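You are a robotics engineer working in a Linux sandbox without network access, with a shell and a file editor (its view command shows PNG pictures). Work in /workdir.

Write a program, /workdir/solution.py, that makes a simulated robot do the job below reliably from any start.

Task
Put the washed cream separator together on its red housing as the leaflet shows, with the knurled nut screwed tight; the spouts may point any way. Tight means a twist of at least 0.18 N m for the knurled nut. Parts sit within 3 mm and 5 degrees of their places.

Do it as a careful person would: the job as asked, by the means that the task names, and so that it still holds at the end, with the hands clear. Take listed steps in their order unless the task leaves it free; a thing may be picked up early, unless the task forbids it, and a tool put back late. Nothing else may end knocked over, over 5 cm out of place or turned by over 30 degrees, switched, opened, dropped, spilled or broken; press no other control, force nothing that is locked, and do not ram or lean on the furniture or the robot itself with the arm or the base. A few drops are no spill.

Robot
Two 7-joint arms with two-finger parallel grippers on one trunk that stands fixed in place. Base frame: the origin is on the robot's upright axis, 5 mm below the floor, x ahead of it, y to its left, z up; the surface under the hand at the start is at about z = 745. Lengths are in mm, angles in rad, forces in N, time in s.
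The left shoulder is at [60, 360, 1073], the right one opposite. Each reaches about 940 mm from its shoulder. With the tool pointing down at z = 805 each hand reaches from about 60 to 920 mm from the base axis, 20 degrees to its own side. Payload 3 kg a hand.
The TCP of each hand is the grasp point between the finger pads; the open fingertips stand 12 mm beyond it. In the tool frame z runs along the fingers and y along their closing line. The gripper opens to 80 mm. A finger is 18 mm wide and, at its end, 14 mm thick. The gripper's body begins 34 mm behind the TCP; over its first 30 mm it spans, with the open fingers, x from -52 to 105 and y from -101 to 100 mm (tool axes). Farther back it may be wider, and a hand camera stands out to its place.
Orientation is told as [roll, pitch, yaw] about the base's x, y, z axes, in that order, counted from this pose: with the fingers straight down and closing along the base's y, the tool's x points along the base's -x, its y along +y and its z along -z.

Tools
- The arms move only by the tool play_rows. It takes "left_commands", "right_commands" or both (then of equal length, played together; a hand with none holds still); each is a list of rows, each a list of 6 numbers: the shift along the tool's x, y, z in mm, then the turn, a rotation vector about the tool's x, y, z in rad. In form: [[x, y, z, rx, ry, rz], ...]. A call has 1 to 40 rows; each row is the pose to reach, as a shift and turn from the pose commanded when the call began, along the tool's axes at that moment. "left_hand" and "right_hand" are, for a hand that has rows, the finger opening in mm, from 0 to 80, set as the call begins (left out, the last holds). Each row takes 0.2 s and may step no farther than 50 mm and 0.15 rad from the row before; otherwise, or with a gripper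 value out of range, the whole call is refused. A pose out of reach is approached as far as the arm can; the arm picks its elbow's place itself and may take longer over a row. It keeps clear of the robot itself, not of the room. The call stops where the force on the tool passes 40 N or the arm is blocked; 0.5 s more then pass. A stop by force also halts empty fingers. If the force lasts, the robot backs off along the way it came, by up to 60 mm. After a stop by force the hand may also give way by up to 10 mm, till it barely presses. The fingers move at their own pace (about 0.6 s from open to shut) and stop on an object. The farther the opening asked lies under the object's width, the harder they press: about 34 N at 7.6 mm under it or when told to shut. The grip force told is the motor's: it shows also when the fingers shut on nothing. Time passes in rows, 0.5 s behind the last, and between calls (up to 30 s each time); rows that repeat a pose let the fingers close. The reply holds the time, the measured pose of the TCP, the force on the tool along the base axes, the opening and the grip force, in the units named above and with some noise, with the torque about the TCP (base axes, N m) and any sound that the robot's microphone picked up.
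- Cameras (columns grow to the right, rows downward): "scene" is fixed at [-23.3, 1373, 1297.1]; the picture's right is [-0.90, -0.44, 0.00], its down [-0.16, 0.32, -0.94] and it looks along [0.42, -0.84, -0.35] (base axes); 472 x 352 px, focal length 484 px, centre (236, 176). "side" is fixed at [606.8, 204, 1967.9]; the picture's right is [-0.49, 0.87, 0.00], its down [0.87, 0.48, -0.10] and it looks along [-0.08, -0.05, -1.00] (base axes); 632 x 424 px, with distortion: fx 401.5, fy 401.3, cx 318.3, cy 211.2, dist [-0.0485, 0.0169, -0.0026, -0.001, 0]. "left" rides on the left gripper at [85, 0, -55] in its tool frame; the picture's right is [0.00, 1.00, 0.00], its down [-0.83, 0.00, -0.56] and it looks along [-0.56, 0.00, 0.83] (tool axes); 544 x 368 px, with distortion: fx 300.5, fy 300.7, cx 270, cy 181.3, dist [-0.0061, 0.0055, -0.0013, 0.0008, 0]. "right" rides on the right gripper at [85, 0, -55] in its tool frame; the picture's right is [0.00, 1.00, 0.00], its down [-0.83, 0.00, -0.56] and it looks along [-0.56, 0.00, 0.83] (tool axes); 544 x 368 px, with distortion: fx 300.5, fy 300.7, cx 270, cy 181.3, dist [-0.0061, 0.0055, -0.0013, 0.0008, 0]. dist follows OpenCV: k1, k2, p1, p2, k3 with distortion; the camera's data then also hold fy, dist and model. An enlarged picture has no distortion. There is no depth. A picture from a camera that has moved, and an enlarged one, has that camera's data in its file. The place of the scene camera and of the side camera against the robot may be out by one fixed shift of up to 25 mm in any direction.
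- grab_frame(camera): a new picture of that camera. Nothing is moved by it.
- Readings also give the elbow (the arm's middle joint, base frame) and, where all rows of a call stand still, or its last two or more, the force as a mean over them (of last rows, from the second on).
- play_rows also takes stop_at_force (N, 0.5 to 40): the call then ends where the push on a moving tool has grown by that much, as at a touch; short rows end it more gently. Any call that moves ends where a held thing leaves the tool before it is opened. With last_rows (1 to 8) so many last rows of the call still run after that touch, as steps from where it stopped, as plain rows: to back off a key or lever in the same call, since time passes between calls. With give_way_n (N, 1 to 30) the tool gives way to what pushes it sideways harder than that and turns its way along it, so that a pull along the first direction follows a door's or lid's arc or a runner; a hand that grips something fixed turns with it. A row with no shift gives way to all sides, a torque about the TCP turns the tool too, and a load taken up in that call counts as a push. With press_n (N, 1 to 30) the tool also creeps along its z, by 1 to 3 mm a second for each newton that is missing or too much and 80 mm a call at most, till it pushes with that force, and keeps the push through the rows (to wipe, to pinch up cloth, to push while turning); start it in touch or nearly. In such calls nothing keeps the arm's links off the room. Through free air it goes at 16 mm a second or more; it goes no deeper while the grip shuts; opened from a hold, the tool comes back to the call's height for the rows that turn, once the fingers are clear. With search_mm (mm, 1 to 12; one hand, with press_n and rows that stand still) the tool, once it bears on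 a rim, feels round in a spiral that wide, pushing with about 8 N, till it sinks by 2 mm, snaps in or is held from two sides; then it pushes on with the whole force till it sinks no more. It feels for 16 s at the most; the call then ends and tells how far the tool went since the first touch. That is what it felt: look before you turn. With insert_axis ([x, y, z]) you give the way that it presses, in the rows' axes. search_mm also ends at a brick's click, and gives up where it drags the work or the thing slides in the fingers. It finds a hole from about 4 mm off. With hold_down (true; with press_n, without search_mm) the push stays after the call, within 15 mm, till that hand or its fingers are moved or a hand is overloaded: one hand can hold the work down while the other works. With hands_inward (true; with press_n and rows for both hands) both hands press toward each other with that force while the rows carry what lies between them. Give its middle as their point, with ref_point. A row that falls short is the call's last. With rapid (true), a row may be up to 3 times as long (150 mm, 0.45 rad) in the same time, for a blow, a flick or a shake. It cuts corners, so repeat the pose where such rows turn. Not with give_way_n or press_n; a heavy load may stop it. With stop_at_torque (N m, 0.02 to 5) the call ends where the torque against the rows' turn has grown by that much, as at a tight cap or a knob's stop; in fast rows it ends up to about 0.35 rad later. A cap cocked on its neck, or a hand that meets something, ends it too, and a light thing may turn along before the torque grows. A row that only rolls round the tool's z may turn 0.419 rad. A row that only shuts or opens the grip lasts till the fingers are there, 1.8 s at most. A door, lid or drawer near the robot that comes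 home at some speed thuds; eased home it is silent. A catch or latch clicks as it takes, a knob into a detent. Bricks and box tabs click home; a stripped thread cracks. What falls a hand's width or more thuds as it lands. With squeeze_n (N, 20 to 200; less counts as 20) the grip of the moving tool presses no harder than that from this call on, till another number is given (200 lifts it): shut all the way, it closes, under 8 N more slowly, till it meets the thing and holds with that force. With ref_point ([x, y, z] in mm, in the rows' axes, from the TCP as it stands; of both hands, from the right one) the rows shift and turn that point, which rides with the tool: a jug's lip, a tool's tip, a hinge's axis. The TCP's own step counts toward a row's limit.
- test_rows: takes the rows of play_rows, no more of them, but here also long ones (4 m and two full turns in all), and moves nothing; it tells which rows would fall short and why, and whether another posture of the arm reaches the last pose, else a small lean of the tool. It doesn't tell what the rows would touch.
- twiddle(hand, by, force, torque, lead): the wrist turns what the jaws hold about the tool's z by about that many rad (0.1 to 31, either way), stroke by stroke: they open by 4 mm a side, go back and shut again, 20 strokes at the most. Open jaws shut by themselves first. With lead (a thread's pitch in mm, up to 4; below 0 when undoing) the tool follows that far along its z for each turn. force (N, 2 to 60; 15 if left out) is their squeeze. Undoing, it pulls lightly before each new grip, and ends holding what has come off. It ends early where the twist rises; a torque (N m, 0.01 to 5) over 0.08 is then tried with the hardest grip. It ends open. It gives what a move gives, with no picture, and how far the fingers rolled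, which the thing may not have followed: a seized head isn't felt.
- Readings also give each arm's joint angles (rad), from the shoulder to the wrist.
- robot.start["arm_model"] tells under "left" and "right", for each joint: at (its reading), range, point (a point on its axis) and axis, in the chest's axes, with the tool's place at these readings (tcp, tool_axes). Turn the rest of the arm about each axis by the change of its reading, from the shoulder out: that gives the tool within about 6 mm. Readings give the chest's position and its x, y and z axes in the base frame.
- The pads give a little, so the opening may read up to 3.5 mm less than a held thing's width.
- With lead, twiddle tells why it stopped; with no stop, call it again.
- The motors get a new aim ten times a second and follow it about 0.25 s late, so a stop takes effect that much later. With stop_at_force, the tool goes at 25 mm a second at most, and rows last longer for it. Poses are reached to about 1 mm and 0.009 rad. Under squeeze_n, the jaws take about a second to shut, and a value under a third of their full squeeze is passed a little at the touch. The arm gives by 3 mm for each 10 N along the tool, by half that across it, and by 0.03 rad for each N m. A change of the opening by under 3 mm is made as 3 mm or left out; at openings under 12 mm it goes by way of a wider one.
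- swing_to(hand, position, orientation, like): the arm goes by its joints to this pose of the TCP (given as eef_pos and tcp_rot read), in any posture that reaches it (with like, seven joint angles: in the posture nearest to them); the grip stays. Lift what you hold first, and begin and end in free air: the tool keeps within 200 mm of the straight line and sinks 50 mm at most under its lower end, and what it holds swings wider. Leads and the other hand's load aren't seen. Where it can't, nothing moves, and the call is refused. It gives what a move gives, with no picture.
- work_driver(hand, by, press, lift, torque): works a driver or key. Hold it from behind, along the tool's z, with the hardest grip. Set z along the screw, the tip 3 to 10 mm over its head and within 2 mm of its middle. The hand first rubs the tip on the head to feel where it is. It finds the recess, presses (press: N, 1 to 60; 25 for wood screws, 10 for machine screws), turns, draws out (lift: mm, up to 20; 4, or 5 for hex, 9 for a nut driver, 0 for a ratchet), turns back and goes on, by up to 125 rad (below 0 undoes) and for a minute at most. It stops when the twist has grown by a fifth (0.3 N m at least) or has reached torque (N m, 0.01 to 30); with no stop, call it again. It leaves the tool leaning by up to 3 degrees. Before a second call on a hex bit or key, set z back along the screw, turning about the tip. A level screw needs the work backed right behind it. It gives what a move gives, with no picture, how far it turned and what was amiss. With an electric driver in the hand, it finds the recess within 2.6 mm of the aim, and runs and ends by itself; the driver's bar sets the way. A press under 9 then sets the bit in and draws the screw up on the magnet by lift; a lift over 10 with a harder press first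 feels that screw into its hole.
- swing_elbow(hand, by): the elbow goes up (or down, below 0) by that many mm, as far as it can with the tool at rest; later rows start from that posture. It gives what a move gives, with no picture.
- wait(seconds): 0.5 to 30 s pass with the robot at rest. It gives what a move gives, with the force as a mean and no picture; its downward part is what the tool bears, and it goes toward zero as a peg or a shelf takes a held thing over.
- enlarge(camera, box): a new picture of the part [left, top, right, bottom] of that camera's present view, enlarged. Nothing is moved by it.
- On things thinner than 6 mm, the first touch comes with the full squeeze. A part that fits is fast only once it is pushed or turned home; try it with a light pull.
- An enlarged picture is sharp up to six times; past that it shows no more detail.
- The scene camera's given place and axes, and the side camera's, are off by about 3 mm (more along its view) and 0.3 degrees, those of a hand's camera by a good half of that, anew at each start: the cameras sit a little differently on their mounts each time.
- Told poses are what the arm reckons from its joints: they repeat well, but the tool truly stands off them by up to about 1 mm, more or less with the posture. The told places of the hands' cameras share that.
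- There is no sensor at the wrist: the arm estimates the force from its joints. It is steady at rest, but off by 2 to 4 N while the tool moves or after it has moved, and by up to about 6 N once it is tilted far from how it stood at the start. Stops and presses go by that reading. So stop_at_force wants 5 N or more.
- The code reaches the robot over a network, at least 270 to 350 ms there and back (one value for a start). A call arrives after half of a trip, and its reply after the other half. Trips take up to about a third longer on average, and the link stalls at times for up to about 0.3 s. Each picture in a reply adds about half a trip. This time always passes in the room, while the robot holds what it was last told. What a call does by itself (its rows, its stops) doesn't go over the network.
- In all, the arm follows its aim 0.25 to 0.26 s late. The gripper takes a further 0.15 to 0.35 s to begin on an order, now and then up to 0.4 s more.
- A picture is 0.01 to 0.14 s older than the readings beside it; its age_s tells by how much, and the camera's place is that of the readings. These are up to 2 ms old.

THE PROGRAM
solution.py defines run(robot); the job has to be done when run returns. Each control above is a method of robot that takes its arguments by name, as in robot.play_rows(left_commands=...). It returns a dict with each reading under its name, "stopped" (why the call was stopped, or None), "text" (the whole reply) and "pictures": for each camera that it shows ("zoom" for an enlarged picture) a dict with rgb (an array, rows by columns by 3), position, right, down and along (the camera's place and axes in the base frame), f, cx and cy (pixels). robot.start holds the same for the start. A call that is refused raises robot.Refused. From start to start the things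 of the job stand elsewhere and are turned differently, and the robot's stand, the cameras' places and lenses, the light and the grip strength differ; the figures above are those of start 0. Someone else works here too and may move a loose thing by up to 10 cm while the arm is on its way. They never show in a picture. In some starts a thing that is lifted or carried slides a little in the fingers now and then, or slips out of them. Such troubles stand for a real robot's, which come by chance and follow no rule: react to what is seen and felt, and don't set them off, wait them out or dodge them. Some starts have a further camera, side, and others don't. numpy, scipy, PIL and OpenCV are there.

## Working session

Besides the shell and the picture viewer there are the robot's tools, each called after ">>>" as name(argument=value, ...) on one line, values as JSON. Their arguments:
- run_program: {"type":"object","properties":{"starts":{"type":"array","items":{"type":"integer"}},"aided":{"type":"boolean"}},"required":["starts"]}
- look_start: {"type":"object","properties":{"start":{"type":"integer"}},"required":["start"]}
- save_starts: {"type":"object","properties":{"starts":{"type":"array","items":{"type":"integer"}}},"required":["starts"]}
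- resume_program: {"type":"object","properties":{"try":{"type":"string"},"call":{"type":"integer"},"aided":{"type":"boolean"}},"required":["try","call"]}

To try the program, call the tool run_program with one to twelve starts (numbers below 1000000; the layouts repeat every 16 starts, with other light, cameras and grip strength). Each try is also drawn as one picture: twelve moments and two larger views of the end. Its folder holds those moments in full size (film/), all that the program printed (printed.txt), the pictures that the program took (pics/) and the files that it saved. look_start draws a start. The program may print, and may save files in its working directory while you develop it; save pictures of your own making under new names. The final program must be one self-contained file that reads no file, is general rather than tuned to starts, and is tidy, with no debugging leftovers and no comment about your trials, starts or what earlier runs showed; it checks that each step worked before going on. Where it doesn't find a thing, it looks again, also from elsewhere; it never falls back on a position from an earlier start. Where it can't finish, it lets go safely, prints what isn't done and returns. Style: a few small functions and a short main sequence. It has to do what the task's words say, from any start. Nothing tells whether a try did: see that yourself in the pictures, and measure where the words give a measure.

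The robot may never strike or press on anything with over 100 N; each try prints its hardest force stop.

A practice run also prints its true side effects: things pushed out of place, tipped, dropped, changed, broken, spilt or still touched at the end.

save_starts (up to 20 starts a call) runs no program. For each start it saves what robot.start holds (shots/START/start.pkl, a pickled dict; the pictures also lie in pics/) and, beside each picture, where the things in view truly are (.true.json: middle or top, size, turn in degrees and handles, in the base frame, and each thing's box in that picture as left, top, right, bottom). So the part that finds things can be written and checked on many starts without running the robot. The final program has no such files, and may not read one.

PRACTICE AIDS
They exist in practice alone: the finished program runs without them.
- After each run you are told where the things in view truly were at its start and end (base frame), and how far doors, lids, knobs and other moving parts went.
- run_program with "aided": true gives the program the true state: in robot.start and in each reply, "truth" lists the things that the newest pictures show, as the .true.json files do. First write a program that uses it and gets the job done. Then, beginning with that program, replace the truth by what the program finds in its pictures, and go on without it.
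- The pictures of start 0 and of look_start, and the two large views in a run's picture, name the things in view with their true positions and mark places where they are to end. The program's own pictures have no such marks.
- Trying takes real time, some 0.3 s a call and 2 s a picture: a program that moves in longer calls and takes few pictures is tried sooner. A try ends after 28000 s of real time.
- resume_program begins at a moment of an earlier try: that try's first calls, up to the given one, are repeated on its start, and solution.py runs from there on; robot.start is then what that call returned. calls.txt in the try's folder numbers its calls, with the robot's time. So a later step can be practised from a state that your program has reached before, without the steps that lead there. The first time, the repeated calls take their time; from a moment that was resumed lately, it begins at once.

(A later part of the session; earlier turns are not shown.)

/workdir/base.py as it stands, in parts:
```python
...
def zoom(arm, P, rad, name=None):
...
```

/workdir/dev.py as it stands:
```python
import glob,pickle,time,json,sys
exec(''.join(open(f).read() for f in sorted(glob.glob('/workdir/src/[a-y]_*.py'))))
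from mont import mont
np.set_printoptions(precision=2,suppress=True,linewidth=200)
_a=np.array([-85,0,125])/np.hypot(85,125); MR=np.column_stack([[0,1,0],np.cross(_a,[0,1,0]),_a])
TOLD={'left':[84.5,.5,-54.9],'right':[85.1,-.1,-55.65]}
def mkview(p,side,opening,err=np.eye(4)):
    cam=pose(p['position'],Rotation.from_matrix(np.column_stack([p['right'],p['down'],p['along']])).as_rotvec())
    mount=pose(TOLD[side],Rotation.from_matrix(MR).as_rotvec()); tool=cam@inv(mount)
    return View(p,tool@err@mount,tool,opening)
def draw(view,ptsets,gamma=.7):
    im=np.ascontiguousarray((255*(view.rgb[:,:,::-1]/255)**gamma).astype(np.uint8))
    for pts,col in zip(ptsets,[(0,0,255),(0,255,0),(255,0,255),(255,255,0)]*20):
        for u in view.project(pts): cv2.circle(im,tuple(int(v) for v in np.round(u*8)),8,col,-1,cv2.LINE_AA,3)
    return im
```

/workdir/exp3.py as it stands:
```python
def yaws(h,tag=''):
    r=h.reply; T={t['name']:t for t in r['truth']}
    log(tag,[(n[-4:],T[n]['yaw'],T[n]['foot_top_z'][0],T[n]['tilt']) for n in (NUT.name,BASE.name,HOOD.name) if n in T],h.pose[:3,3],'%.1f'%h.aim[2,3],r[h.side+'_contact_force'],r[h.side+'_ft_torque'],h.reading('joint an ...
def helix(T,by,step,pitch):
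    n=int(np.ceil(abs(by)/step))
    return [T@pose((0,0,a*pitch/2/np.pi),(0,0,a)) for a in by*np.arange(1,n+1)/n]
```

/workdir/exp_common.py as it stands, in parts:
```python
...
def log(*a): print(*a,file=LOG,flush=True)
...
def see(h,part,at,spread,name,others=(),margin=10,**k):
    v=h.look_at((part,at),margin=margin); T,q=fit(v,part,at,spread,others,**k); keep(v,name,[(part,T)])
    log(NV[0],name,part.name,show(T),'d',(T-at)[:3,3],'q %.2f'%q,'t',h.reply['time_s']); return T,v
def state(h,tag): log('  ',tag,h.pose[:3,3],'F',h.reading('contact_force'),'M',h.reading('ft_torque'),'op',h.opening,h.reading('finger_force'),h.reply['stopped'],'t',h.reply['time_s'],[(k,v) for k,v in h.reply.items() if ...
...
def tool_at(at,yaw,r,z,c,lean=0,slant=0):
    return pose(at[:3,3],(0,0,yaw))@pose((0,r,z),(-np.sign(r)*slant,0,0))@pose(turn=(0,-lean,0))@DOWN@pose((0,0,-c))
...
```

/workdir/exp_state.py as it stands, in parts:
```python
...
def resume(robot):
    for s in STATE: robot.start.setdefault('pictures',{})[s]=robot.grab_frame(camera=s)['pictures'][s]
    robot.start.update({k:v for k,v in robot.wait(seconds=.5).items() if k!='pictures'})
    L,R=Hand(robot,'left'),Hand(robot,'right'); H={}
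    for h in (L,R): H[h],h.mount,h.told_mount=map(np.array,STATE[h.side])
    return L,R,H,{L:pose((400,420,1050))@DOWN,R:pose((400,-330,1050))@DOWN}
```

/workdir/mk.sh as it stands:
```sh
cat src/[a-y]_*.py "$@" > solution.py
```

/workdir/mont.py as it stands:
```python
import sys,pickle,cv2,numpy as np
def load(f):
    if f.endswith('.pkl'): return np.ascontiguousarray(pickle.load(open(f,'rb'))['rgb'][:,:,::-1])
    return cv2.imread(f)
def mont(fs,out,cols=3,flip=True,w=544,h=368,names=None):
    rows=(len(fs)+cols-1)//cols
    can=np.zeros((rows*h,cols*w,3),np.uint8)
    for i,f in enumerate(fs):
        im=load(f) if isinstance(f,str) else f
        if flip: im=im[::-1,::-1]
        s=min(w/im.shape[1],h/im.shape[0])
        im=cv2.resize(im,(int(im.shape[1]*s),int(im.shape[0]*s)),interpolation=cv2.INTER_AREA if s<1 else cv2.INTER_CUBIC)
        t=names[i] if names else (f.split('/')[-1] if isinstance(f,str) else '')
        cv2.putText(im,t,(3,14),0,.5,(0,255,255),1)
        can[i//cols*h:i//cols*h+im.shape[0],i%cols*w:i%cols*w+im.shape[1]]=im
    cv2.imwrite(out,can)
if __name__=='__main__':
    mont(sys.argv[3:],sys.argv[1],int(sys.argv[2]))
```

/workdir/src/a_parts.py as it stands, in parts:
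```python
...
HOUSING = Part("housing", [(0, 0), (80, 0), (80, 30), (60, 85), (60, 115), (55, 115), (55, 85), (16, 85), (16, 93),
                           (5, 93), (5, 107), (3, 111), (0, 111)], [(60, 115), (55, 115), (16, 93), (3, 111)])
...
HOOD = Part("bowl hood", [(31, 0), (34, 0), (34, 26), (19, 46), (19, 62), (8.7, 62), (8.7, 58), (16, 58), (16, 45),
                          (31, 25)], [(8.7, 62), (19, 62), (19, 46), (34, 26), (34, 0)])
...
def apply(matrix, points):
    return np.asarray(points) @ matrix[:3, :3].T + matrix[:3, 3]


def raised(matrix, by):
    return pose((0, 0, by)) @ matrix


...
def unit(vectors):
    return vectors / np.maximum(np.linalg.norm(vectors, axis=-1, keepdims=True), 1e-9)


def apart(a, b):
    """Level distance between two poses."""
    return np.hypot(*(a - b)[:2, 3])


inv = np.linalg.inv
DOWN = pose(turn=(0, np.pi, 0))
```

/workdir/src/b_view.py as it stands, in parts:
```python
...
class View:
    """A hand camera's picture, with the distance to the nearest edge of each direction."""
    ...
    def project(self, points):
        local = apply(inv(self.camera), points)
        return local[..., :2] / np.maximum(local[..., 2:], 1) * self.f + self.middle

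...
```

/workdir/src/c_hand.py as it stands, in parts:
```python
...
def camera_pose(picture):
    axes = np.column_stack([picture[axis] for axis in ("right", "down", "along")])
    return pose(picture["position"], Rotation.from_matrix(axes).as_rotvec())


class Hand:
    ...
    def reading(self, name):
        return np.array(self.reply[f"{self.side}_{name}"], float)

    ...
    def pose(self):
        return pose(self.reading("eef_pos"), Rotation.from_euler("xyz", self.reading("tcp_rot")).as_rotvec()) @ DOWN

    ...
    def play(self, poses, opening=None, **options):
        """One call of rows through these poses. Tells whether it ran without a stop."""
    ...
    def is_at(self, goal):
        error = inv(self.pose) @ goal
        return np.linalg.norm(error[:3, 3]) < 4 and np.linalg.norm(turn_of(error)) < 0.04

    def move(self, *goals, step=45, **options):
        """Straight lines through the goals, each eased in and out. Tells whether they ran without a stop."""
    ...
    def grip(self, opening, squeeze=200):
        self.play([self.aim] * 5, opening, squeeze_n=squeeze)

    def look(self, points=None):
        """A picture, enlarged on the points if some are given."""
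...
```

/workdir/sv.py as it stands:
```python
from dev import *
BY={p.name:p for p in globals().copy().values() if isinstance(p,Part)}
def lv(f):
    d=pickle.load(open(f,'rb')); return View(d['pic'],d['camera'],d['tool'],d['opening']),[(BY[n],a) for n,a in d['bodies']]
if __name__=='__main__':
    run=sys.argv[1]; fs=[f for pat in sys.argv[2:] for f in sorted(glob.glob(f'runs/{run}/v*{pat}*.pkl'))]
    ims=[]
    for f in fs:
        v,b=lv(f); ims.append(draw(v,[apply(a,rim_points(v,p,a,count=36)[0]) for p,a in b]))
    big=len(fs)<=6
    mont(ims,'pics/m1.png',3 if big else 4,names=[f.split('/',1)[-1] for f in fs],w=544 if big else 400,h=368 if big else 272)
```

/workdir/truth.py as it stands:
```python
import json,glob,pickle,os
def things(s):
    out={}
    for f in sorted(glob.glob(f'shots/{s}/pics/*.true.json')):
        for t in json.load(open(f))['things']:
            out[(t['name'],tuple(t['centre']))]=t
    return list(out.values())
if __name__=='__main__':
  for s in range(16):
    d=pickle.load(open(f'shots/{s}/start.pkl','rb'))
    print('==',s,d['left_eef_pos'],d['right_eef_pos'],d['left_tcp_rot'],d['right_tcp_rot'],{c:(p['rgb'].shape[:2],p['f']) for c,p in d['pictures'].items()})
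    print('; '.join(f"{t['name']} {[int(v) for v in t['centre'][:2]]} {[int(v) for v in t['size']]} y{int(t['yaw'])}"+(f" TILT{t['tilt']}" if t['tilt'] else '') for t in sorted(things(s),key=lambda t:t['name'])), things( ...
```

```bash
cd /workdir && cat > exp6.py <<'EOF'
def cam_at(h,pos,target,up=(0,0,1)):
    z=unit(np.subtract(target,pos).astype(float)); x=unit(np.cross(up,z)); y=np.cross(z,x)
    C=np.eye(4); C[:3,:3]=np.column_stack([x,y,z]); C[:3,3]=pos
    return C@inv(h.mount)
def run(robot):
    L,R=Hand(robot,'left'),Hand(robot,'right')
    L.move(pose((500,200,1050))@DOWN,opening=32)
    T=cam_at(R,(510,-220,1090),(510,200,1050))
    R.move(pose((500,-200,1070))@DOWN,T,opening=80); state(R,'r'); log(R.reading('joint angles'))
    pts=apply(L.pose,[(x,0,z) for x in (-90,140) for z in (20,-170)])
    out=[]
    for yaw in (0,1.57,-1.57):
        L.move(pose((500,200,1050),(0,0,yaw))@DOWN)
        v=R.look(pts); out.append((dict(rgb=v.rgb,f=v.f,cx=v.middle[0],cy=v.middle[1]),v.camera,L.pose))
        if yaw==0:
            L.move(pose((500,200,1050),(0,0,.42))@DOWN)
            p=robot.start['pictures']['scene']; c=camera_pose(p); u=View(p,c,c,0).project(pts); lo,hi=u.min(0),u.max(0)
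            p=robot.enlarge(camera='scene',box=[int(a) for a in (*lo,*hi)])['pictures']['zoom']; out.append((p,camera_pose(p),L.pose))
    pickle.dump(out,open('g.pkl','wb'))
EOF
sh mk.sh exp_common.py exp6.py
```

```text
(no output)
```

>>> run_program(starts=[0], aided=true)

```text
start 0: the program ran to its end; ended at 21 s after 11 calls; force stops 0; side effects: none; picture: runs/013_start0/film.png
truly, at the start (base frame, mm): bowl base middle [355.0, 213.0, 788.0], turned -92.0 degrees; rubber ring middle [713.0, 275.0, 759.0], turned -90.0 degrees; cone disc middle [417.0, 93.0, 754.0], turned 5.0 degrees; cone disc middle [545.0, -368.0, 754.0], turned 120.0 degrees; cone disc middle [365.0, -117.0, 754.0], turned -76.0 degrees; cone disc middle [359.0, -216.0, 754.0], turned -20.0 degrees; necked disc middle [374.0, -8.0, 761.0], turned 154.0 degrees; bowl hood middle [348.0, 665.0, 776.0], turned 97.0 degrees; skim milk spout middle [646.0, -44.0, 763.0], turned -87.0 degrees; cream spout middle [540.0, -139.0, 767.0], turned 94.0 degrees; float chamber middle [441.0, 362.0, 766.0], turned -64.0 degrees; float middle [455.0, 516.0, 759.0], turned 28.0 degrees; milk tank middle [715.0, 556.0, 804.0], turned 108.0 degrees; knurled nut middle [544.0, 51.0, 751.0], turned -90.0 degrees; leaflet middle [856.0, -161.0, 877.0], turned -96.0 degrees; ring rest middle [713.0, 275.0, 751.0], turned 0.0 degrees
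truly, at the end (base frame, mm): bowl base middle [355.0, 213.0, 788.0], turned -92.0 degrees; rubber ring middle [713.0, 275.0, 759.0], turned -90.0 degrees; cone disc middle [417.0, 93.0, 754.0], turned 5.0 degrees; cone disc middle [545.0, -368.0, 754.0], turned 120.0 degrees; cone disc middle [365.0, -117.0, 754.0], turned -76.0 degrees; cone disc middle [359.0, -216.0, 754.0], turned -20.0 degrees; necked disc middle [374.0, -8.0, 761.0], turned 154.0 degrees; bowl hood middle [348.0, 665.0, 776.0], turned 97.0 degrees; skim milk spout middle [646.0, -44.0, 763.0], turned -87.0 degrees; cream spout middle [540.0, -139.0, 767.0], turned 94.0 degrees; float chamber middle [441.0, 362.0, 766.0], turned -64.0 degrees; float middle [455.0, 516.0, 759.0], turned 28.0 degrees; milk tank middle [715.0, 556.0, 804.0], turned 108.0 degrees; knurled nut middle [544.0, 51.0, 751.0], turned -90.0 degrees; ring rest middle [713.0, 275.0, 751.0], turned 0.0 degrees; leaflet middle [856.0, -161.0, 877.0], turned -96.0 degrees
```

```bash
cd /workdir && cat runs/013_start0/log.txt; cat > t2.py <<'EOF'
from dev import *
out=pickle.load(open('runs/013_start0/g.pkl','rb'))
ims=[]
for i,(p,c,T) in enumerate(out):
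    v=View(p,c,c,0); S=3
    a,z=np.meshgrid(np.arange(-125*S,135*S)/S,np.arange(-170*S,20*S)/S)
    P=np.stack([a,0*a,z] if i<2 else [0*a,a,z],-1)
    u=v.project(apply(T,P)).astype(np.float32)
    im=cv2.remap(np.ascontiguousarray((255*(p['rgb'][:,:,::-1]/255)**.6).astype(np.uint8)),u[...,0],u[...,1],cv2.INTER_CUBIC)
    for g in range(-120,131,20):
        cv2.line(im,((g+125)*S,0),((g+125)*S,8),(0,0,255)); cv2.putText(im,str(g),((g+125)*S-10,20),0,.35,(0,0,255))
        for h in range(-160,20,20): cv2.circle(im,((g+125)*S,(h+170)*S),1,(0,0,255),-1)
    for h in range(-160,20,20): cv2.putText(im,str(h),(0,(h+170)*S),0,.35,(0,0,255))
    ims.append(im)
mont(ims,'pics/m1.png',2,False,780,570)
EOF
python t2.py
```

```text
   r [ 509.9 -122.6 1120.3] F [ 3.4 -4.1 -0.6] M [0.33 0.14 0.37] op 80.1 0.1 None t 5.8 []
[ 0.71 -0.27 -0.42  2.36  0.94  0.96 -1.82]
```

View /workdir/pics/m1.png

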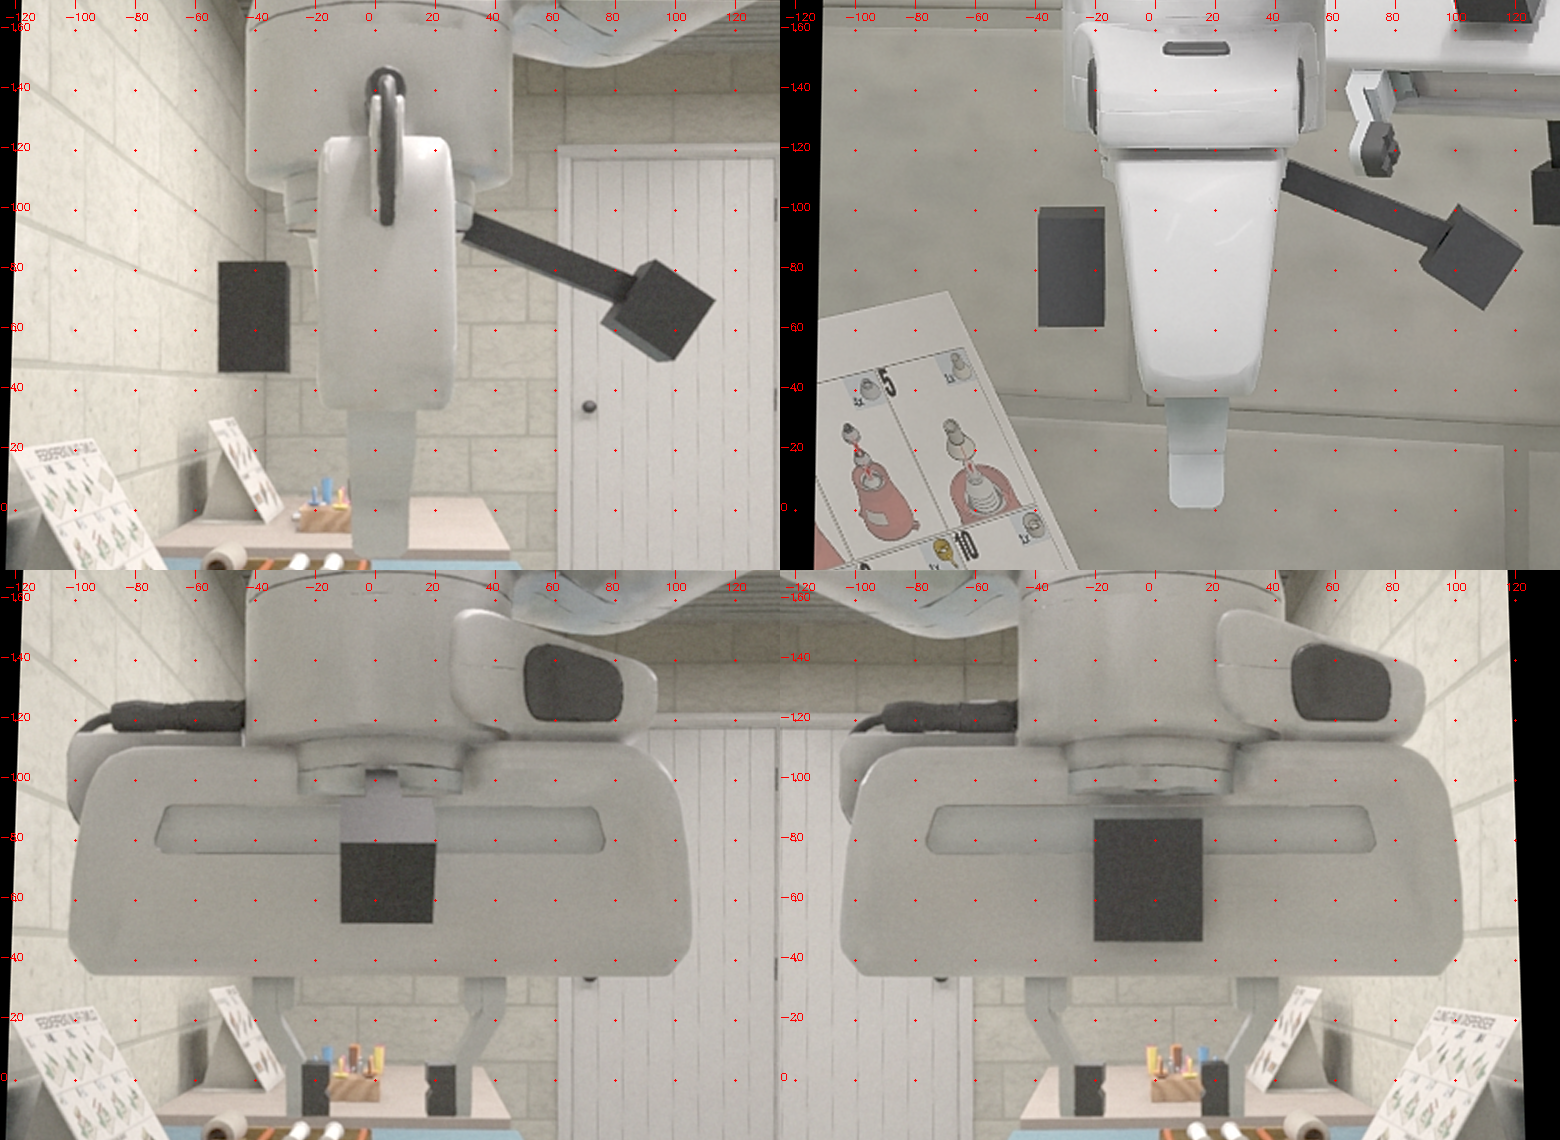

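```bash
cd /workdir && cat > exp7.py <<'EOF'
def run(robot):
    L,R,H,park=resume(robot)
    q7=lambda:R.reading('joint angles')[6]
    R.is_at=lambda g:True
    R.play(helix(R.aim,0.2-q7(),.41,0)); yaws(R,'set')
    g=lambda back:tool_at(H[L],-.33,0,126,8+back,lean=np.radians(68))
    ok=L.move(raised(g(90),60),g(60),opening=80); state(L,'pre'); log(L.reading('joint angles'),L.reading('elbow'),L.reply['text'][:300])
    T,v=see(L,HOOD,raised(H[L],103),(2,2,2,0,0,0),'hood',[(HOUSING,H[L])],margin=30)
    ok=L.move(g(0),step=8,stop_at_force=8); state(L,'in'); log(L.reading('joint angles'),L.reading('elbow'),(L.pose-g(0))[:3,3]); yaws(L)
    if not ok: return
    L.grip(0); state(L,'grip'); yaws(L)
    R.grip(0); yaws(R,'grip')
    for k in range(14):
        ok=R.play(helix(R.aim,.08,.04,2)); yaws(R,' turn'); log('     ',R.reply['left_contact_force'],R.reply['left_ft_torque'],R.reading('tcp_rot'),[(k,v) for k,v in R.reply.items() if 'sound' in k])
        if not ok or apart(R.pose,H[R])>4: break
    robot.enlarge(camera='scene',box=[190,90,330,220])
    R.grip(42); yaws(R,'open'); log(R.reply['text'])
EOF
sh mk.sh exp_common.py exp_state.py exp3.py exp7.py
```

```text
(no output)
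```

>>> resume_program(try="011_start0", call=289, aided=true)

```text
start 0: the program ran to its end; ended at 572 s after 12 calls; force stops 0; side effects: none; picture: runs/014_start0/film.png
truly, at the start (base frame, mm): bowl base middle [355.0, 213.0, 788.0], turned -92.0 degrees; rubber ring middle [713.0, 275.0, 759.0], turned -90.0 degrees; cone disc middle [417.0, 93.0, 754.0], turned 5.0 degrees; cone disc middle [545.0, -368.0, 754.0], turned 120.0 degrees; cone disc middle [365.0, -117.0, 754.0], turned -76.0 degrees; cone disc middle [359.0, -216.0, 754.0], turned -20.0 degrees; necked disc middle [374.0, -8.0, 761.0], turned 154.0 degrees; bowl hood middle [348.0, 665.0, 776.0], turned 97.0 degrees; skim milk spout middle [646.0, -44.0, 763.0], turned -87.0 degrees; cream spout middle [540.0, -139.0, 767.0], turned 94.0 degrees; float chamber middle [441.0, 362.0, 766.0], turned -64.0 degrees; float middle [455.0, 516.0, 759.0], turned 28.0 degrees; milk tank middle [715.0, 556.0, 804.0], turned 108.0 degrees; knurled nut middle [544.0, 51.0, 751.0], turned -90.0 degrees; leaflet middle [856.0, -161.0, 877.0], turned -96.0 degrees; ring rest middle [713.0, 275.0, 751.0], turned 0.0 degrees
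truly, at the end (base frame, mm): bowl base middle [551.0, 190.0, 881.0], turned -139.0 degrees; rubber ring middle [551.0, 189.0, 846.0], turned -146.0 degrees; cone disc middle [609.0, -385.0, 754.0], turned 119.0 degrees; bowl hood middle [551.0, 190.0, 879.0], turned 55.0 degrees; skim milk spout middle [646.0, -44.0, 763.0], turned -87.0 degrees; cream spout middle [540.0, -139.0, 767.0], turned 94.0 degrees; float chamber middle [441.0, 362.0, 766.0], turned -64.0 degrees; float middle [455.0, 516.0, 759.0], turned 28.0 degrees; milk tank middle [715.0, 556.0, 804.0], turned 108.0 degrees; knurled nut middle [551.0, 190.0, 916.0], turned 133.0 degrees; ring rest middle [712.0, 281.0, 751.0], turned 0.0 degrees
```

```bash
cd /workdir; cut -c1-430 runs/014_start0/log.txt; ls runs/014_start0/pics; python -c "
import pickle
d=pickle.load(open('shots/0/start.pkl','rb'));print(d['arm_model'])"; python mont.py pics/m1.png 2 runs/014_start0/pics/*zoom.png
```

```text
set [(' nut', 134.0, 910.0, 0), ('base', -137.0, 838.0, 0), ('hood', 57.0, 848.0, 0)] [550.6 189.7 924.9] 924.3 [0.2, -0.7, -0.2] [0.05, -0.08, 0.11] 0.021 42.2 552.1 None
   pre [466.9 220.4 964.8] F [-0.2 -0.4 -1. ] M [0.08 0.28 0.09] op 80.1 0.1 None t 556.7 []
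[-0.75 -1.41  1.7   2.91  2.85  0.83 -1.45] [-113.   86. 1113.] time_s: 556.7
left_eef_pos: [466.9, 220.4, 964.8]
left_tcp_rot: [-0.009, -1.173, -0.32]
left_contact_force: [-0.2, -0.4, -1.0]
left_ft_torque: [0.08, 0.28, 0.09]
left_opening: 80.1
left_finger_force: 0.1
left_joint angles: [-0.752, -1.41, 1.695, 2.909, 2.854, 0.833, -1.454]
left_elbow: [-113.0, 86.0
1 hood bowl hood [551.74 189.11 847.83] ax [0. 0.] d [-0.25  0.    0.5 ] q 0.61 t 556.7
   in [470.  221.3 962.6] F [-0.3  0.2 -0.2] M [-0.03  0.46  0.05] op 80.1 0.0 None t 559.0 []
[-0.78 -1.34  1.67  2.89  2.86  0.81 -1.53] [-103.    83.9 1135.9] [-74.98  29.79  89.27]
 [(' nut', 134.0, 910.0, 0), ('base', -137.0, 838.0, 0), ('hood', 57.0, 848.0, 0)] [470.  221.3 962.6] 962.6 [-0.3, 0.2, -0.2] [-0.03, 0.46, 0.05] -1.531 80.1 559.0 None
   grip [470.7 226.6 962.6] F [ 4.2 12.2 -1.2] M [-0.2   0.49 -0.09] op 38.2 33.4 None t 565.7 []
 [(' nut', 134.0, 910.0, 0), ('base', -137.0, 838.0, 0), ('hood', 57.0, 848.0, 0)] [470.7 226.6 962.6] 962.6 [4.2, 12.2, -1.2] [-0.2, 0.49, -0.09] -1.534 38.2 565.7 None
grip [(' nut', 135.0, 910.0, 1), ('base', -137.0, 837.0, 1), ('hood', 57.0, 848.0, 1)] [550.7 186.4 924. ] 924.3 [-5.7, -14.5, -0.2] [0.87, -0.09, 1.55] -0.028 31.1 568.0 None
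 turn [(' nut', 133.0, 910.0, 1), ('base', -138.0, 837.0, 1), ('hood', 55.0, 848.0, 1)] [549.2 185.9 923.7] 924.3 [-5.0, -18.8, 1.9] [1.16, -0.16, 2.87] 0.023 31.1 569.3 None
      [6.6, 17.4, -3.2] [-0.12, 0.57, -0.96] [ 0.01 -0.02  1.04] []
open [(' nut', 133.0, 910.0, 0), ('base', -139.0, 838.0, 0), ('hood', 55.0, 848.0, 0)] [548.9 185.4 924.1] 924.3 [-5.7, -19.4, 2.7] [1.11, -0.13, 2.84] 0.03 42.2 572.3 None
time_s: 572.3
left_eef_pos: [470.4, 228.6, 962.4]
left_tcp_rot: [-0.016, -1.168, -0.326]
left_contact_force: [6.9, 17.8, -2.6]
left_mean force: [6.84, 17.77, -2.72]
left_ft_torque: [-0.08, 0.57, -0.95]
left_opening: 38.4
left_finger_force: 34.1
left_joint angles: [-0.796, -1.344, 1.662, 2.915, 2.852, 0.871, -1.545]
left_elbow: [-98.1, 81.0, 1136.9]
right_eef_pos: [548.9, 185.4, 924.1]
right_tcp_rot: [0.01, -0.019, 1.037]
right_contact_force: [-5.7, -19.4, 2.7]
right_mean force: [-5.62, -19.31, 2.57]
right_ft_torque: [1.11, -0.13, 2.84]
right_opening: 42.2
right_finger_force: 0.1
right_joint angles: [0.414, 0.808, 0.585, 1.381, -0.456, 1.072, 0.03]
right_elbow: [294.0, -207.0, 1240.9]
right joints allow a turn about the tool's z of: [2.094, -4.014]
chest position: [-0.0, 0.0, 1073.0]
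chest axes: [[1.0, 0.0, 0.0], [0.0, 1.0, 0.0], [0.0, 0.0, 1.0]]
341_right.json
341_right.png
342_left.json
342_left.png
346_zoom.json
346_zoom.png
351_zoom.json
351_zoom.png
{'left': {'at': [0.11711, -0.25255, 0.10263, 2.43072, 0.03072, 0.96255, 0.19722], 'range': [[-2.86234, 2.86234], [-1.72788, 1.72788], [-2.86234, 2.86234], [0.10472, 3.03687], [-2.86234, 2.86234], [-0.57596, 3.12414], [-3.64774, 2.07694]], 'point': [[60.0, 360.0, 0.0], [60.0, 360.0, 0.0], [-18.4, 369.2, 306.0], [59.5, 351.5, 326.5], [414.1, 277.5, 174.7], [414.1, 277.5, 174.7], [500.4, 260.2, 67.7]], 'axis': [[0.0, 0.0, -1.0], [0.1168, 0.9932, 0.0], [0.2482, -0.0292, -0.9683], [0.2148, 0.9763, 0.0256], [-0.8045, 0.162, 0.5715], [0.1976, 0.9803, 0.0003], [-0.0001, -0.0003, 1.0]], 'slides': [False, False, False, False, False, False, False], 'tcp': [500.4, 260.2, -32.3], 'tool_axes': [[-1.0, 0.0017, -0.0001], [0.0017, 1.0, 0.0003], [0.0001, 0.0003, -1.0]]}, 'right': {'at': [0.1946, 0.10716, 0.09599, 1.91794, -0.01187, 1.11649, 0.29356], 'range': [[-2.86234, 2.86234], [-1.72788, 1.72788], [-2.86234, 2.86234], [0.10472, 3.03687], [-2.86234, 2.86234], [-0.57596, 3.12414], [-3.64774, 2.07694]], 'point': [[60.0, -360.0, 0.0], [60.0, -360.0, 0.0], [93.1, -353.5, 314.2], [171.7, -329.9, 305.4], [536.8, -220.0, 211.3], [536.8, -220.0, 211.3], [621.1, -194.4, 104.3]], 'axis': [[0.0, 0.0, 1.0], [-0.1933, 0.9811, 0.0], [0.1049, 0.0207, 0.9943], [-0.2859, 0.9582, 0.0102], [0.86, 0.2613, -0.4383], [-0.2909, 0.9568, -0.0004], [0.0006, -0.0002, -1.0]], 'slides': [False, False, False, False, False, False, False], 'tcp': [621.2, -194.4, 4.3], 'tool_axes': [[-1.0, -0.0016, -0.0006], [-0.0016, 1.0, -0.0002], [0.0006, -0.0002, -1.0]]}}
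```

View /workdir/pics/m1.png

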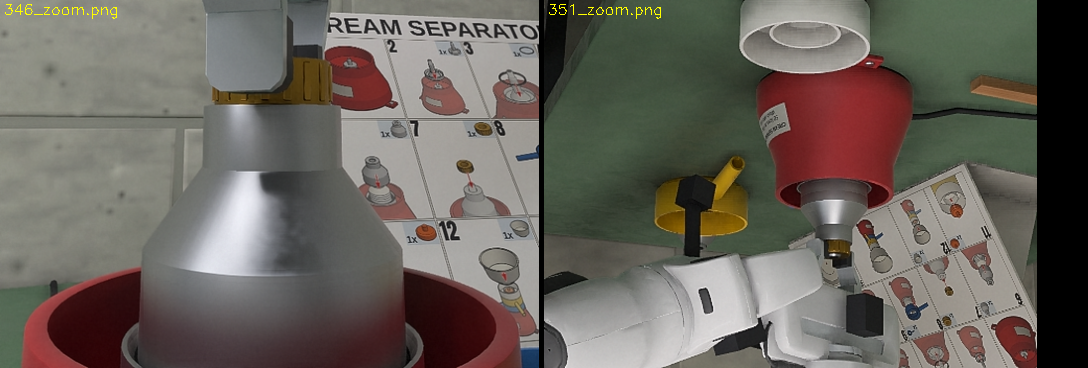

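```bash
cd /workdir && python - <<'EOF'
s=open('exp7.py').read()
s=s.replace("0.2-q7()","-1.2-q7()").replace("-.33,0,126","-1.4,0,126")
s=s.replace("ok=L.move(raised(g(90),60),g(60),opening=80)","ok=L.move(raised(g(150),40),g(60),opening=80)")
s=s.replace("    if not ok: return\n","    if not ok or not L.is_at(g(0)): log(L.reply['text']); return\n")
open('exp7.py','w').write(s)
EOF
sh mk.sh exp_common.py exp_state.py exp3.py exp7.py
```

```text
(no output)
```

>>> resume_program(try="011_start0", call=289, aided=true)

```text
start 0: the program ran to its end; ended at 587 s after 25 calls; force stops 0; side effects: sep hood is still touched; picture: runs/015_start0/film.png
truly, at the start (base frame, mm): bowl base middle [355.0, 213.0, 788.0], turned -92.0 degrees; rubber ring middle [713.0, 275.0, 759.0], turned -90.0 degrees; cone disc middle [417.0, 93.0, 754.0], turned 5.0 degrees; cone disc middle [545.0, -368.0, 754.0], turned 120.0 degrees; cone disc middle [365.0, -117.0, 754.0], turned -76.0 degrees; cone disc middle [359.0, -216.0, 754.0], turned -20.0 degrees; necked disc middle [374.0, -8.0, 761.0], turned 154.0 degrees; bowl hood middle [348.0, 665.0, 776.0], turned 97.0 degrees; skim milk spout middle [646.0, -44.0, 763.0], turned -87.0 degrees; cream spout middle [540.0, -139.0, 767.0], turned 94.0 degrees; float chamber middle [441.0, 362.0, 766.0], turned -64.0 degrees; float middle [455.0, 516.0, 759.0], turned 28.0 degrees; milk tank middle [715.0, 556.0, 804.0], turned 108.0 degrees; knurled nut middle [544.0, 51.0, 751.0], turned -90.0 degrees; leaflet middle [856.0, -161.0, 877.0], turned -96.0 degrees; ring rest middle [713.0, 275.0, 751.0], turned 0.0 degrees
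truly, at the end (base frame, mm): bowl base middle [552.0, 190.0, 881.0], turned -138.0 degrees; rubber ring middle [552.0, 189.0, 846.0], turned -144.0 degrees; cone disc middle [609.0, -385.0, 754.0], turned 119.0 degrees; bowl hood middle [552.0, 190.0, 879.0], turned 57.0 degrees; skim milk spout middle [646.0, -44.0, 763.0], turned -87.0 degrees; cream spout middle [540.0, -139.0, 767.0], turned 94.0 degrees; float chamber middle [441.0, 362.0, 766.0], turned -64.0 degrees; float middle [455.0, 516.0, 759.0], turned 28.0 degrees; milk tank middle [715.0, 556.0, 804.0], turned 108.0 degrees; knurled nut middle [552.0, 190.0, 916.0], turned 107.0 degrees; ring rest middle [712.0, 281.0, 751.0], turned 0.0 degrees
```

```bash
cd /workdir; cut -c1-330 runs/015_start0/log.txt | grep -v '^left_\|^right_\|^chest';  python -c "
from mont import *;import glob
mont(sorted(glob.glob('runs/015_start0/pics/*zoom.png')),'pics/m1.png',2,False)"
```

```text
set [(' nut', 134.0, 910.0, 0), ('base', -137.0, 838.0, 0), ('hood', 57.0, 848.0, 0)] [550.6 189.6 924.7] 924.3 [-1.4, -0.9, -0.1] [0.02, -0.22, 0.2] -1.285 42.2 551.6 None
   pre [540.9 251.1 895.5] F [ 0.4 -0.6  2.9] M [ 0.55  0.53 -0.01] op 80.1 0.1 None t 556.0 []
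[ 1.71 -1.05 -1.84  2.5   0.45  0.44 -2.1 ] [ 178.  632. 1211.] time_s: 556.0
1 hood bowl hood [551.88 188.63 849.11] ax [0. 0.] d [-0.12 -0.48  1.77] q 0.79 t 556.0
   in [551.1 196.8 873.4] F [ 0.2 -0.7  2.6] M [ 0.47  0.67 -0.1 ] op 80.1 0.0 None t 560.3 []
[ 1.88 -1.15 -1.88  2.46  0.46  0.29 -2.11] [ 225.   620.9 1178.9] [0.36 0.38 0.07]
 [(' nut', 134.0, 910.0, 0), ('base', -137.0, 838.0, 0), ('hood', 57.0, 848.0, 0)] [551.1 196.8 873.4] 873.3 [0.2, -0.7, 2.6] [0.47, 0.67, -0.1] -2.107 80.1 560.3 None
   grip [550.9 196.8 873.4] F [ 0.5 -0.5  2.6] M [ 0.45  0.65 -0.11] op 67.5 33.9 None t 562.7 []
 [(' nut', 135.0, 910.0, 0), ('base', -137.0, 838.0, 0), ('hood', 57.0, 848.0, 0)] [550.9 196.8 873.4] 873.3 [0.5, -0.5, 2.6] [0.45, 0.65, -0.11] -2.107 67.5 562.7 None
grip [(' nut', 134.0, 910.0, 0), ('base', -137.0, 837.0, 0), ('hood', 57.0, 848.0, 0)] [551.1 189.4 925. ] 924.3 [2.6, 1.5, 0.3] [-0.09, 0.0, 0.21] -1.292 31.8 565.0 None
 turn [(' nut', 130.0, 910.0, 1), ('base', -137.0, 837.0, 1), ('hood', 56.0, 848.0, 1)] [551.1 189.3 925. ] 924.3 [2.8, 1.4, 0.3] [-0.09, 0.04, 0.41] -1.218 31.8 566.2 None
      [-1.1, -2.2, 3.0] [0.4, 0.63, -0.33] [ 0.01 -0.01  2.35] []
 turn [(' nut', 126.0, 910.0, 0), ('base', -137.0, 837.0, 0), ('hood', 56.0, 848.0, 0)] [551.2 189.4 925. ] 924.2 [2.7, 0.7, 0.6] [0.01, 0.21, 0.68] -1.15 31.8 567.5 None
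      [-1.1, -1.9, 3.1] [0.43, 0.57, -0.46] [ 0.01 -0.01  2.28] []
 turn [(' nut', 122.0, 910.0, 0), ('base', -137.0, 837.0, 0), ('hood', 56.0, 848.0, 0)] [551.1 189.3 924.9] 924.2 [2.7, 0.7, 1.1] [0.2, 0.18, 0.57] -1.08 31.8 568.8 None
      [-0.8, -1.4, 2.9] [0.46, 0.55, -0.54] [ 0.01 -0.01  2.2 ] []
 turn [(' nut', 121.0, 910.0, 0), ('base', -137.0, 838.0, 0), ('hood', 56.0, 848.0, 0)] [550.6 189.9 925. ] 924.2 [1.5, -0.1, 1.2] [0.17, 0.05, 0.56] -0.995 32.0 570.1 None
      [-1.3, -1.8, 3.5] [0.36, 0.65, -0.37] [ 0.01 -0.01  2.11] []
 turn [(' nut', 122.0, 910.0, 1), ('base', -137.0, 837.0, 1), ('hood', 56.0, 848.0, 1)] [550.7 189.4 925.1] 924.2 [2.1, 2.6, 0.6] [0.09, 0.14, 0.39] -0.922 31.8 571.4 None
      [-1.7, -2.3, 3.4] [0.52, 0.57, -0.21] [ 0.01 -0.01  2.04] []
 turn [(' nut', 122.0, 910.0, 0), ('base', -137.0, 838.0, 0), ('hood', 56.0, 848.0, 0)] [551.2 188.8 924.7] 924.1 [1.3, 0.9, 0.4] [0.09, 0.07, 0.24] -0.845 31.5 572.7 None
      [-2.0, -2.6, 3.4] [0.42, 0.53, -0.16] [ 0.01 -0.    1.95] []
 turn [(' nut', 121.0, 910.0, 0), ('base', -137.0, 838.0, 0), ('hood', 56.0, 848.0, 0)] [550.9 189.8 924.9] 924.1 [2.5, 0.9, 0.9] [0.11, -0.12, 0.29] -0.771 31.1 574.0 None
      [-2.7, -2.3, 2.3] [0.37, 0.51, -0.14] [ 0.01 -0.    1.87] []
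 turn [(' nut', 119.0, 910.0, 0), ('base', -138.0, 838.0, 0), ('hood', 56.0, 848.0, 0)] [550.7 189.7 925. ] 924.1 [2.7, 2.0, 0.8] [0.33, -0.01, 0.58] -0.698 31.1 575.3 None
      [-1.7, -2.1, 3.1] [0.48, 0.5, -0.41] [ 0.01 -0.    1.8 ] []
 turn [(' nut', 115.0, 910.0, 0), ('base', -138.0, 838.0, 0), ('hood', 56.0, 848.0, 0)] [550.7 189.7 924.9] 924.1 [5.2, 0.4, 0.7] [0.25, 0.16, 0.65] -0.628 31.1 576.7 None
      [-1.5, -1.7, 3.0] [0.48, 0.45, -0.52] [ 0.01 -0.    1.72] []
 turn [(' nut', 111.0, 910.0, 0), ('base', -138.0, 838.0, 0), ('hood', 56.0, 848.0, 0)] [550.9 189.7 924.9] 924.0 [2.7, 0.0, 0.4] [0.16, -0.14, 0.66] -0.557 31.1 578.0 None
      [-1.1, -1.8, 3.3] [0.52, 0.5, -0.54] [ 0.01 -0.    1.64] []
 turn [(' nut', 107.0, 910.0, 0), ('base', -138.0, 838.0, 0), ('hood', 56.0, 848.0, 0)] [550.9 189.6 924.9] 924.0 [3.6, 1.2, 0.7] [0.07, -0.1, 0.81] -0.483 31.1 579.5 None
      [-0.8, -1.6, 2.6] [0.49, 0.55, -0.57] [0.01 0.   1.56] []
 turn [(' nut', 107.0, 910.0, 0), ('base', -138.0, 838.0, 0), ('hood', 56.0, 848.0, 0)] [550.9 189.6 924.8] 924.0 [1.1, -1.9, 1.0] [0.15, 0.04, 0.65] -0.403 31.6 580.9 None
      [-1.1, -1.0, 2.5] [0.43, 0.61, -0.42] [0.01 0.   1.48] []
 turn [(' nut', 107.0, 910.0, 0), ('base', -138.0, 838.0, 0), ('hood', 56.0, 848.0, 0)] [551.  189.3 924.8] 924.0 [0.4, -1.5, 1.7] [0.12, 0.08, 0.59] -0.33 31.8 582.2 None
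      [-0.7, -1.0, 2.3] [0.42, 0.69, -0.41] [ 0.01 -0.    1.4 ] []
 turn [(' nut', 107.0, 910.0, 0), ('base', -138.0, 838.0, 0), ('hood', 56.0, 848.0, 0)] [550.8 189.3 924.8] 923.9 [0.1, 0.0, 1.5] [0.13, 0.04, 0.35] -0.243 32.0 583.6 None
      [-2.1, -1.3, 1.7] [0.48, 0.58, -0.2] [0.01 0.   1.32] []
open [(' nut', 107.0, 910.0, 0), ('base', -138.0, 838.0, 0), ('hood', 57.0, 848.0, 0)] [550.9 189.2 924.7] 923.9 [0.1, -1.1, 1.9] [0.11, 0.14, 0.14] -0.234 41.8 586.4 None
time_s: 586.4
right joints allow a turn about the tool's z of: [2.618, -3.491]
```

View /workdir/pics/m1.png

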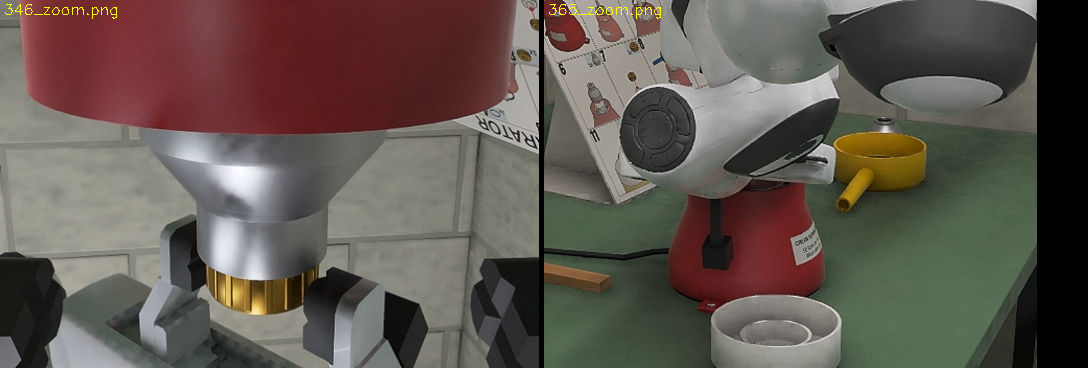

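```bash
cd /workdir && ls runs/008_start0/*.pkl | tail -5; python sv.py 008_start0 024 025 026 019 023; python - <<'EOF'
from truth import *
import numpy as np
for s in range(16):
    T=things(s); L=[t for t in T if t['name']=='leaflet'][0]; a=np.radians(L['yaw']+90); n=np.array([np.cos(a),np.sin(a)]); c=np.array(L['centre'][:2])
    o=[]
    for t in T:
        if t['name'] in('leaflet','ring rest'): continue
        p=np.array(t['centre'][:2])
        if 'spout' in t['name']: p=p-44*np.array([np.cos(np.radians(t['yaw'])),np.sin(np.radians(t['yaw']))])
        d=p-c; f=-d@n-96; l=abs(d@[-n[1],n[0]])-210
        o.append((round(np.hypot(max(f,0),max(l,0))),t['name']))
    print(s,L['centre'][:2],L['yaw'],sorted(o)[:3])
EOF
```

```text
runs/008_start0/v022_hover.pkl
runs/008_start0/v023_placed.pkl
runs/008_start0/v024_table.pkl
runs/008_start0/v025_held.pkl
runs/008_start0/v026_side.pkl
0 [856.0, -161.0] -96.0 [(132, 'skim milk spout'), (194, 'cone disc'), (213, 'cream spout')]
1 [769.0, -288.0] -94.0 [(110, 'cream spout'), (113, 'necked disc'), (139, 'skim milk spout')]Traceback (most recent call last):
  File "<stdin>", line 4, in <module>
IndexError: list index out of range
```

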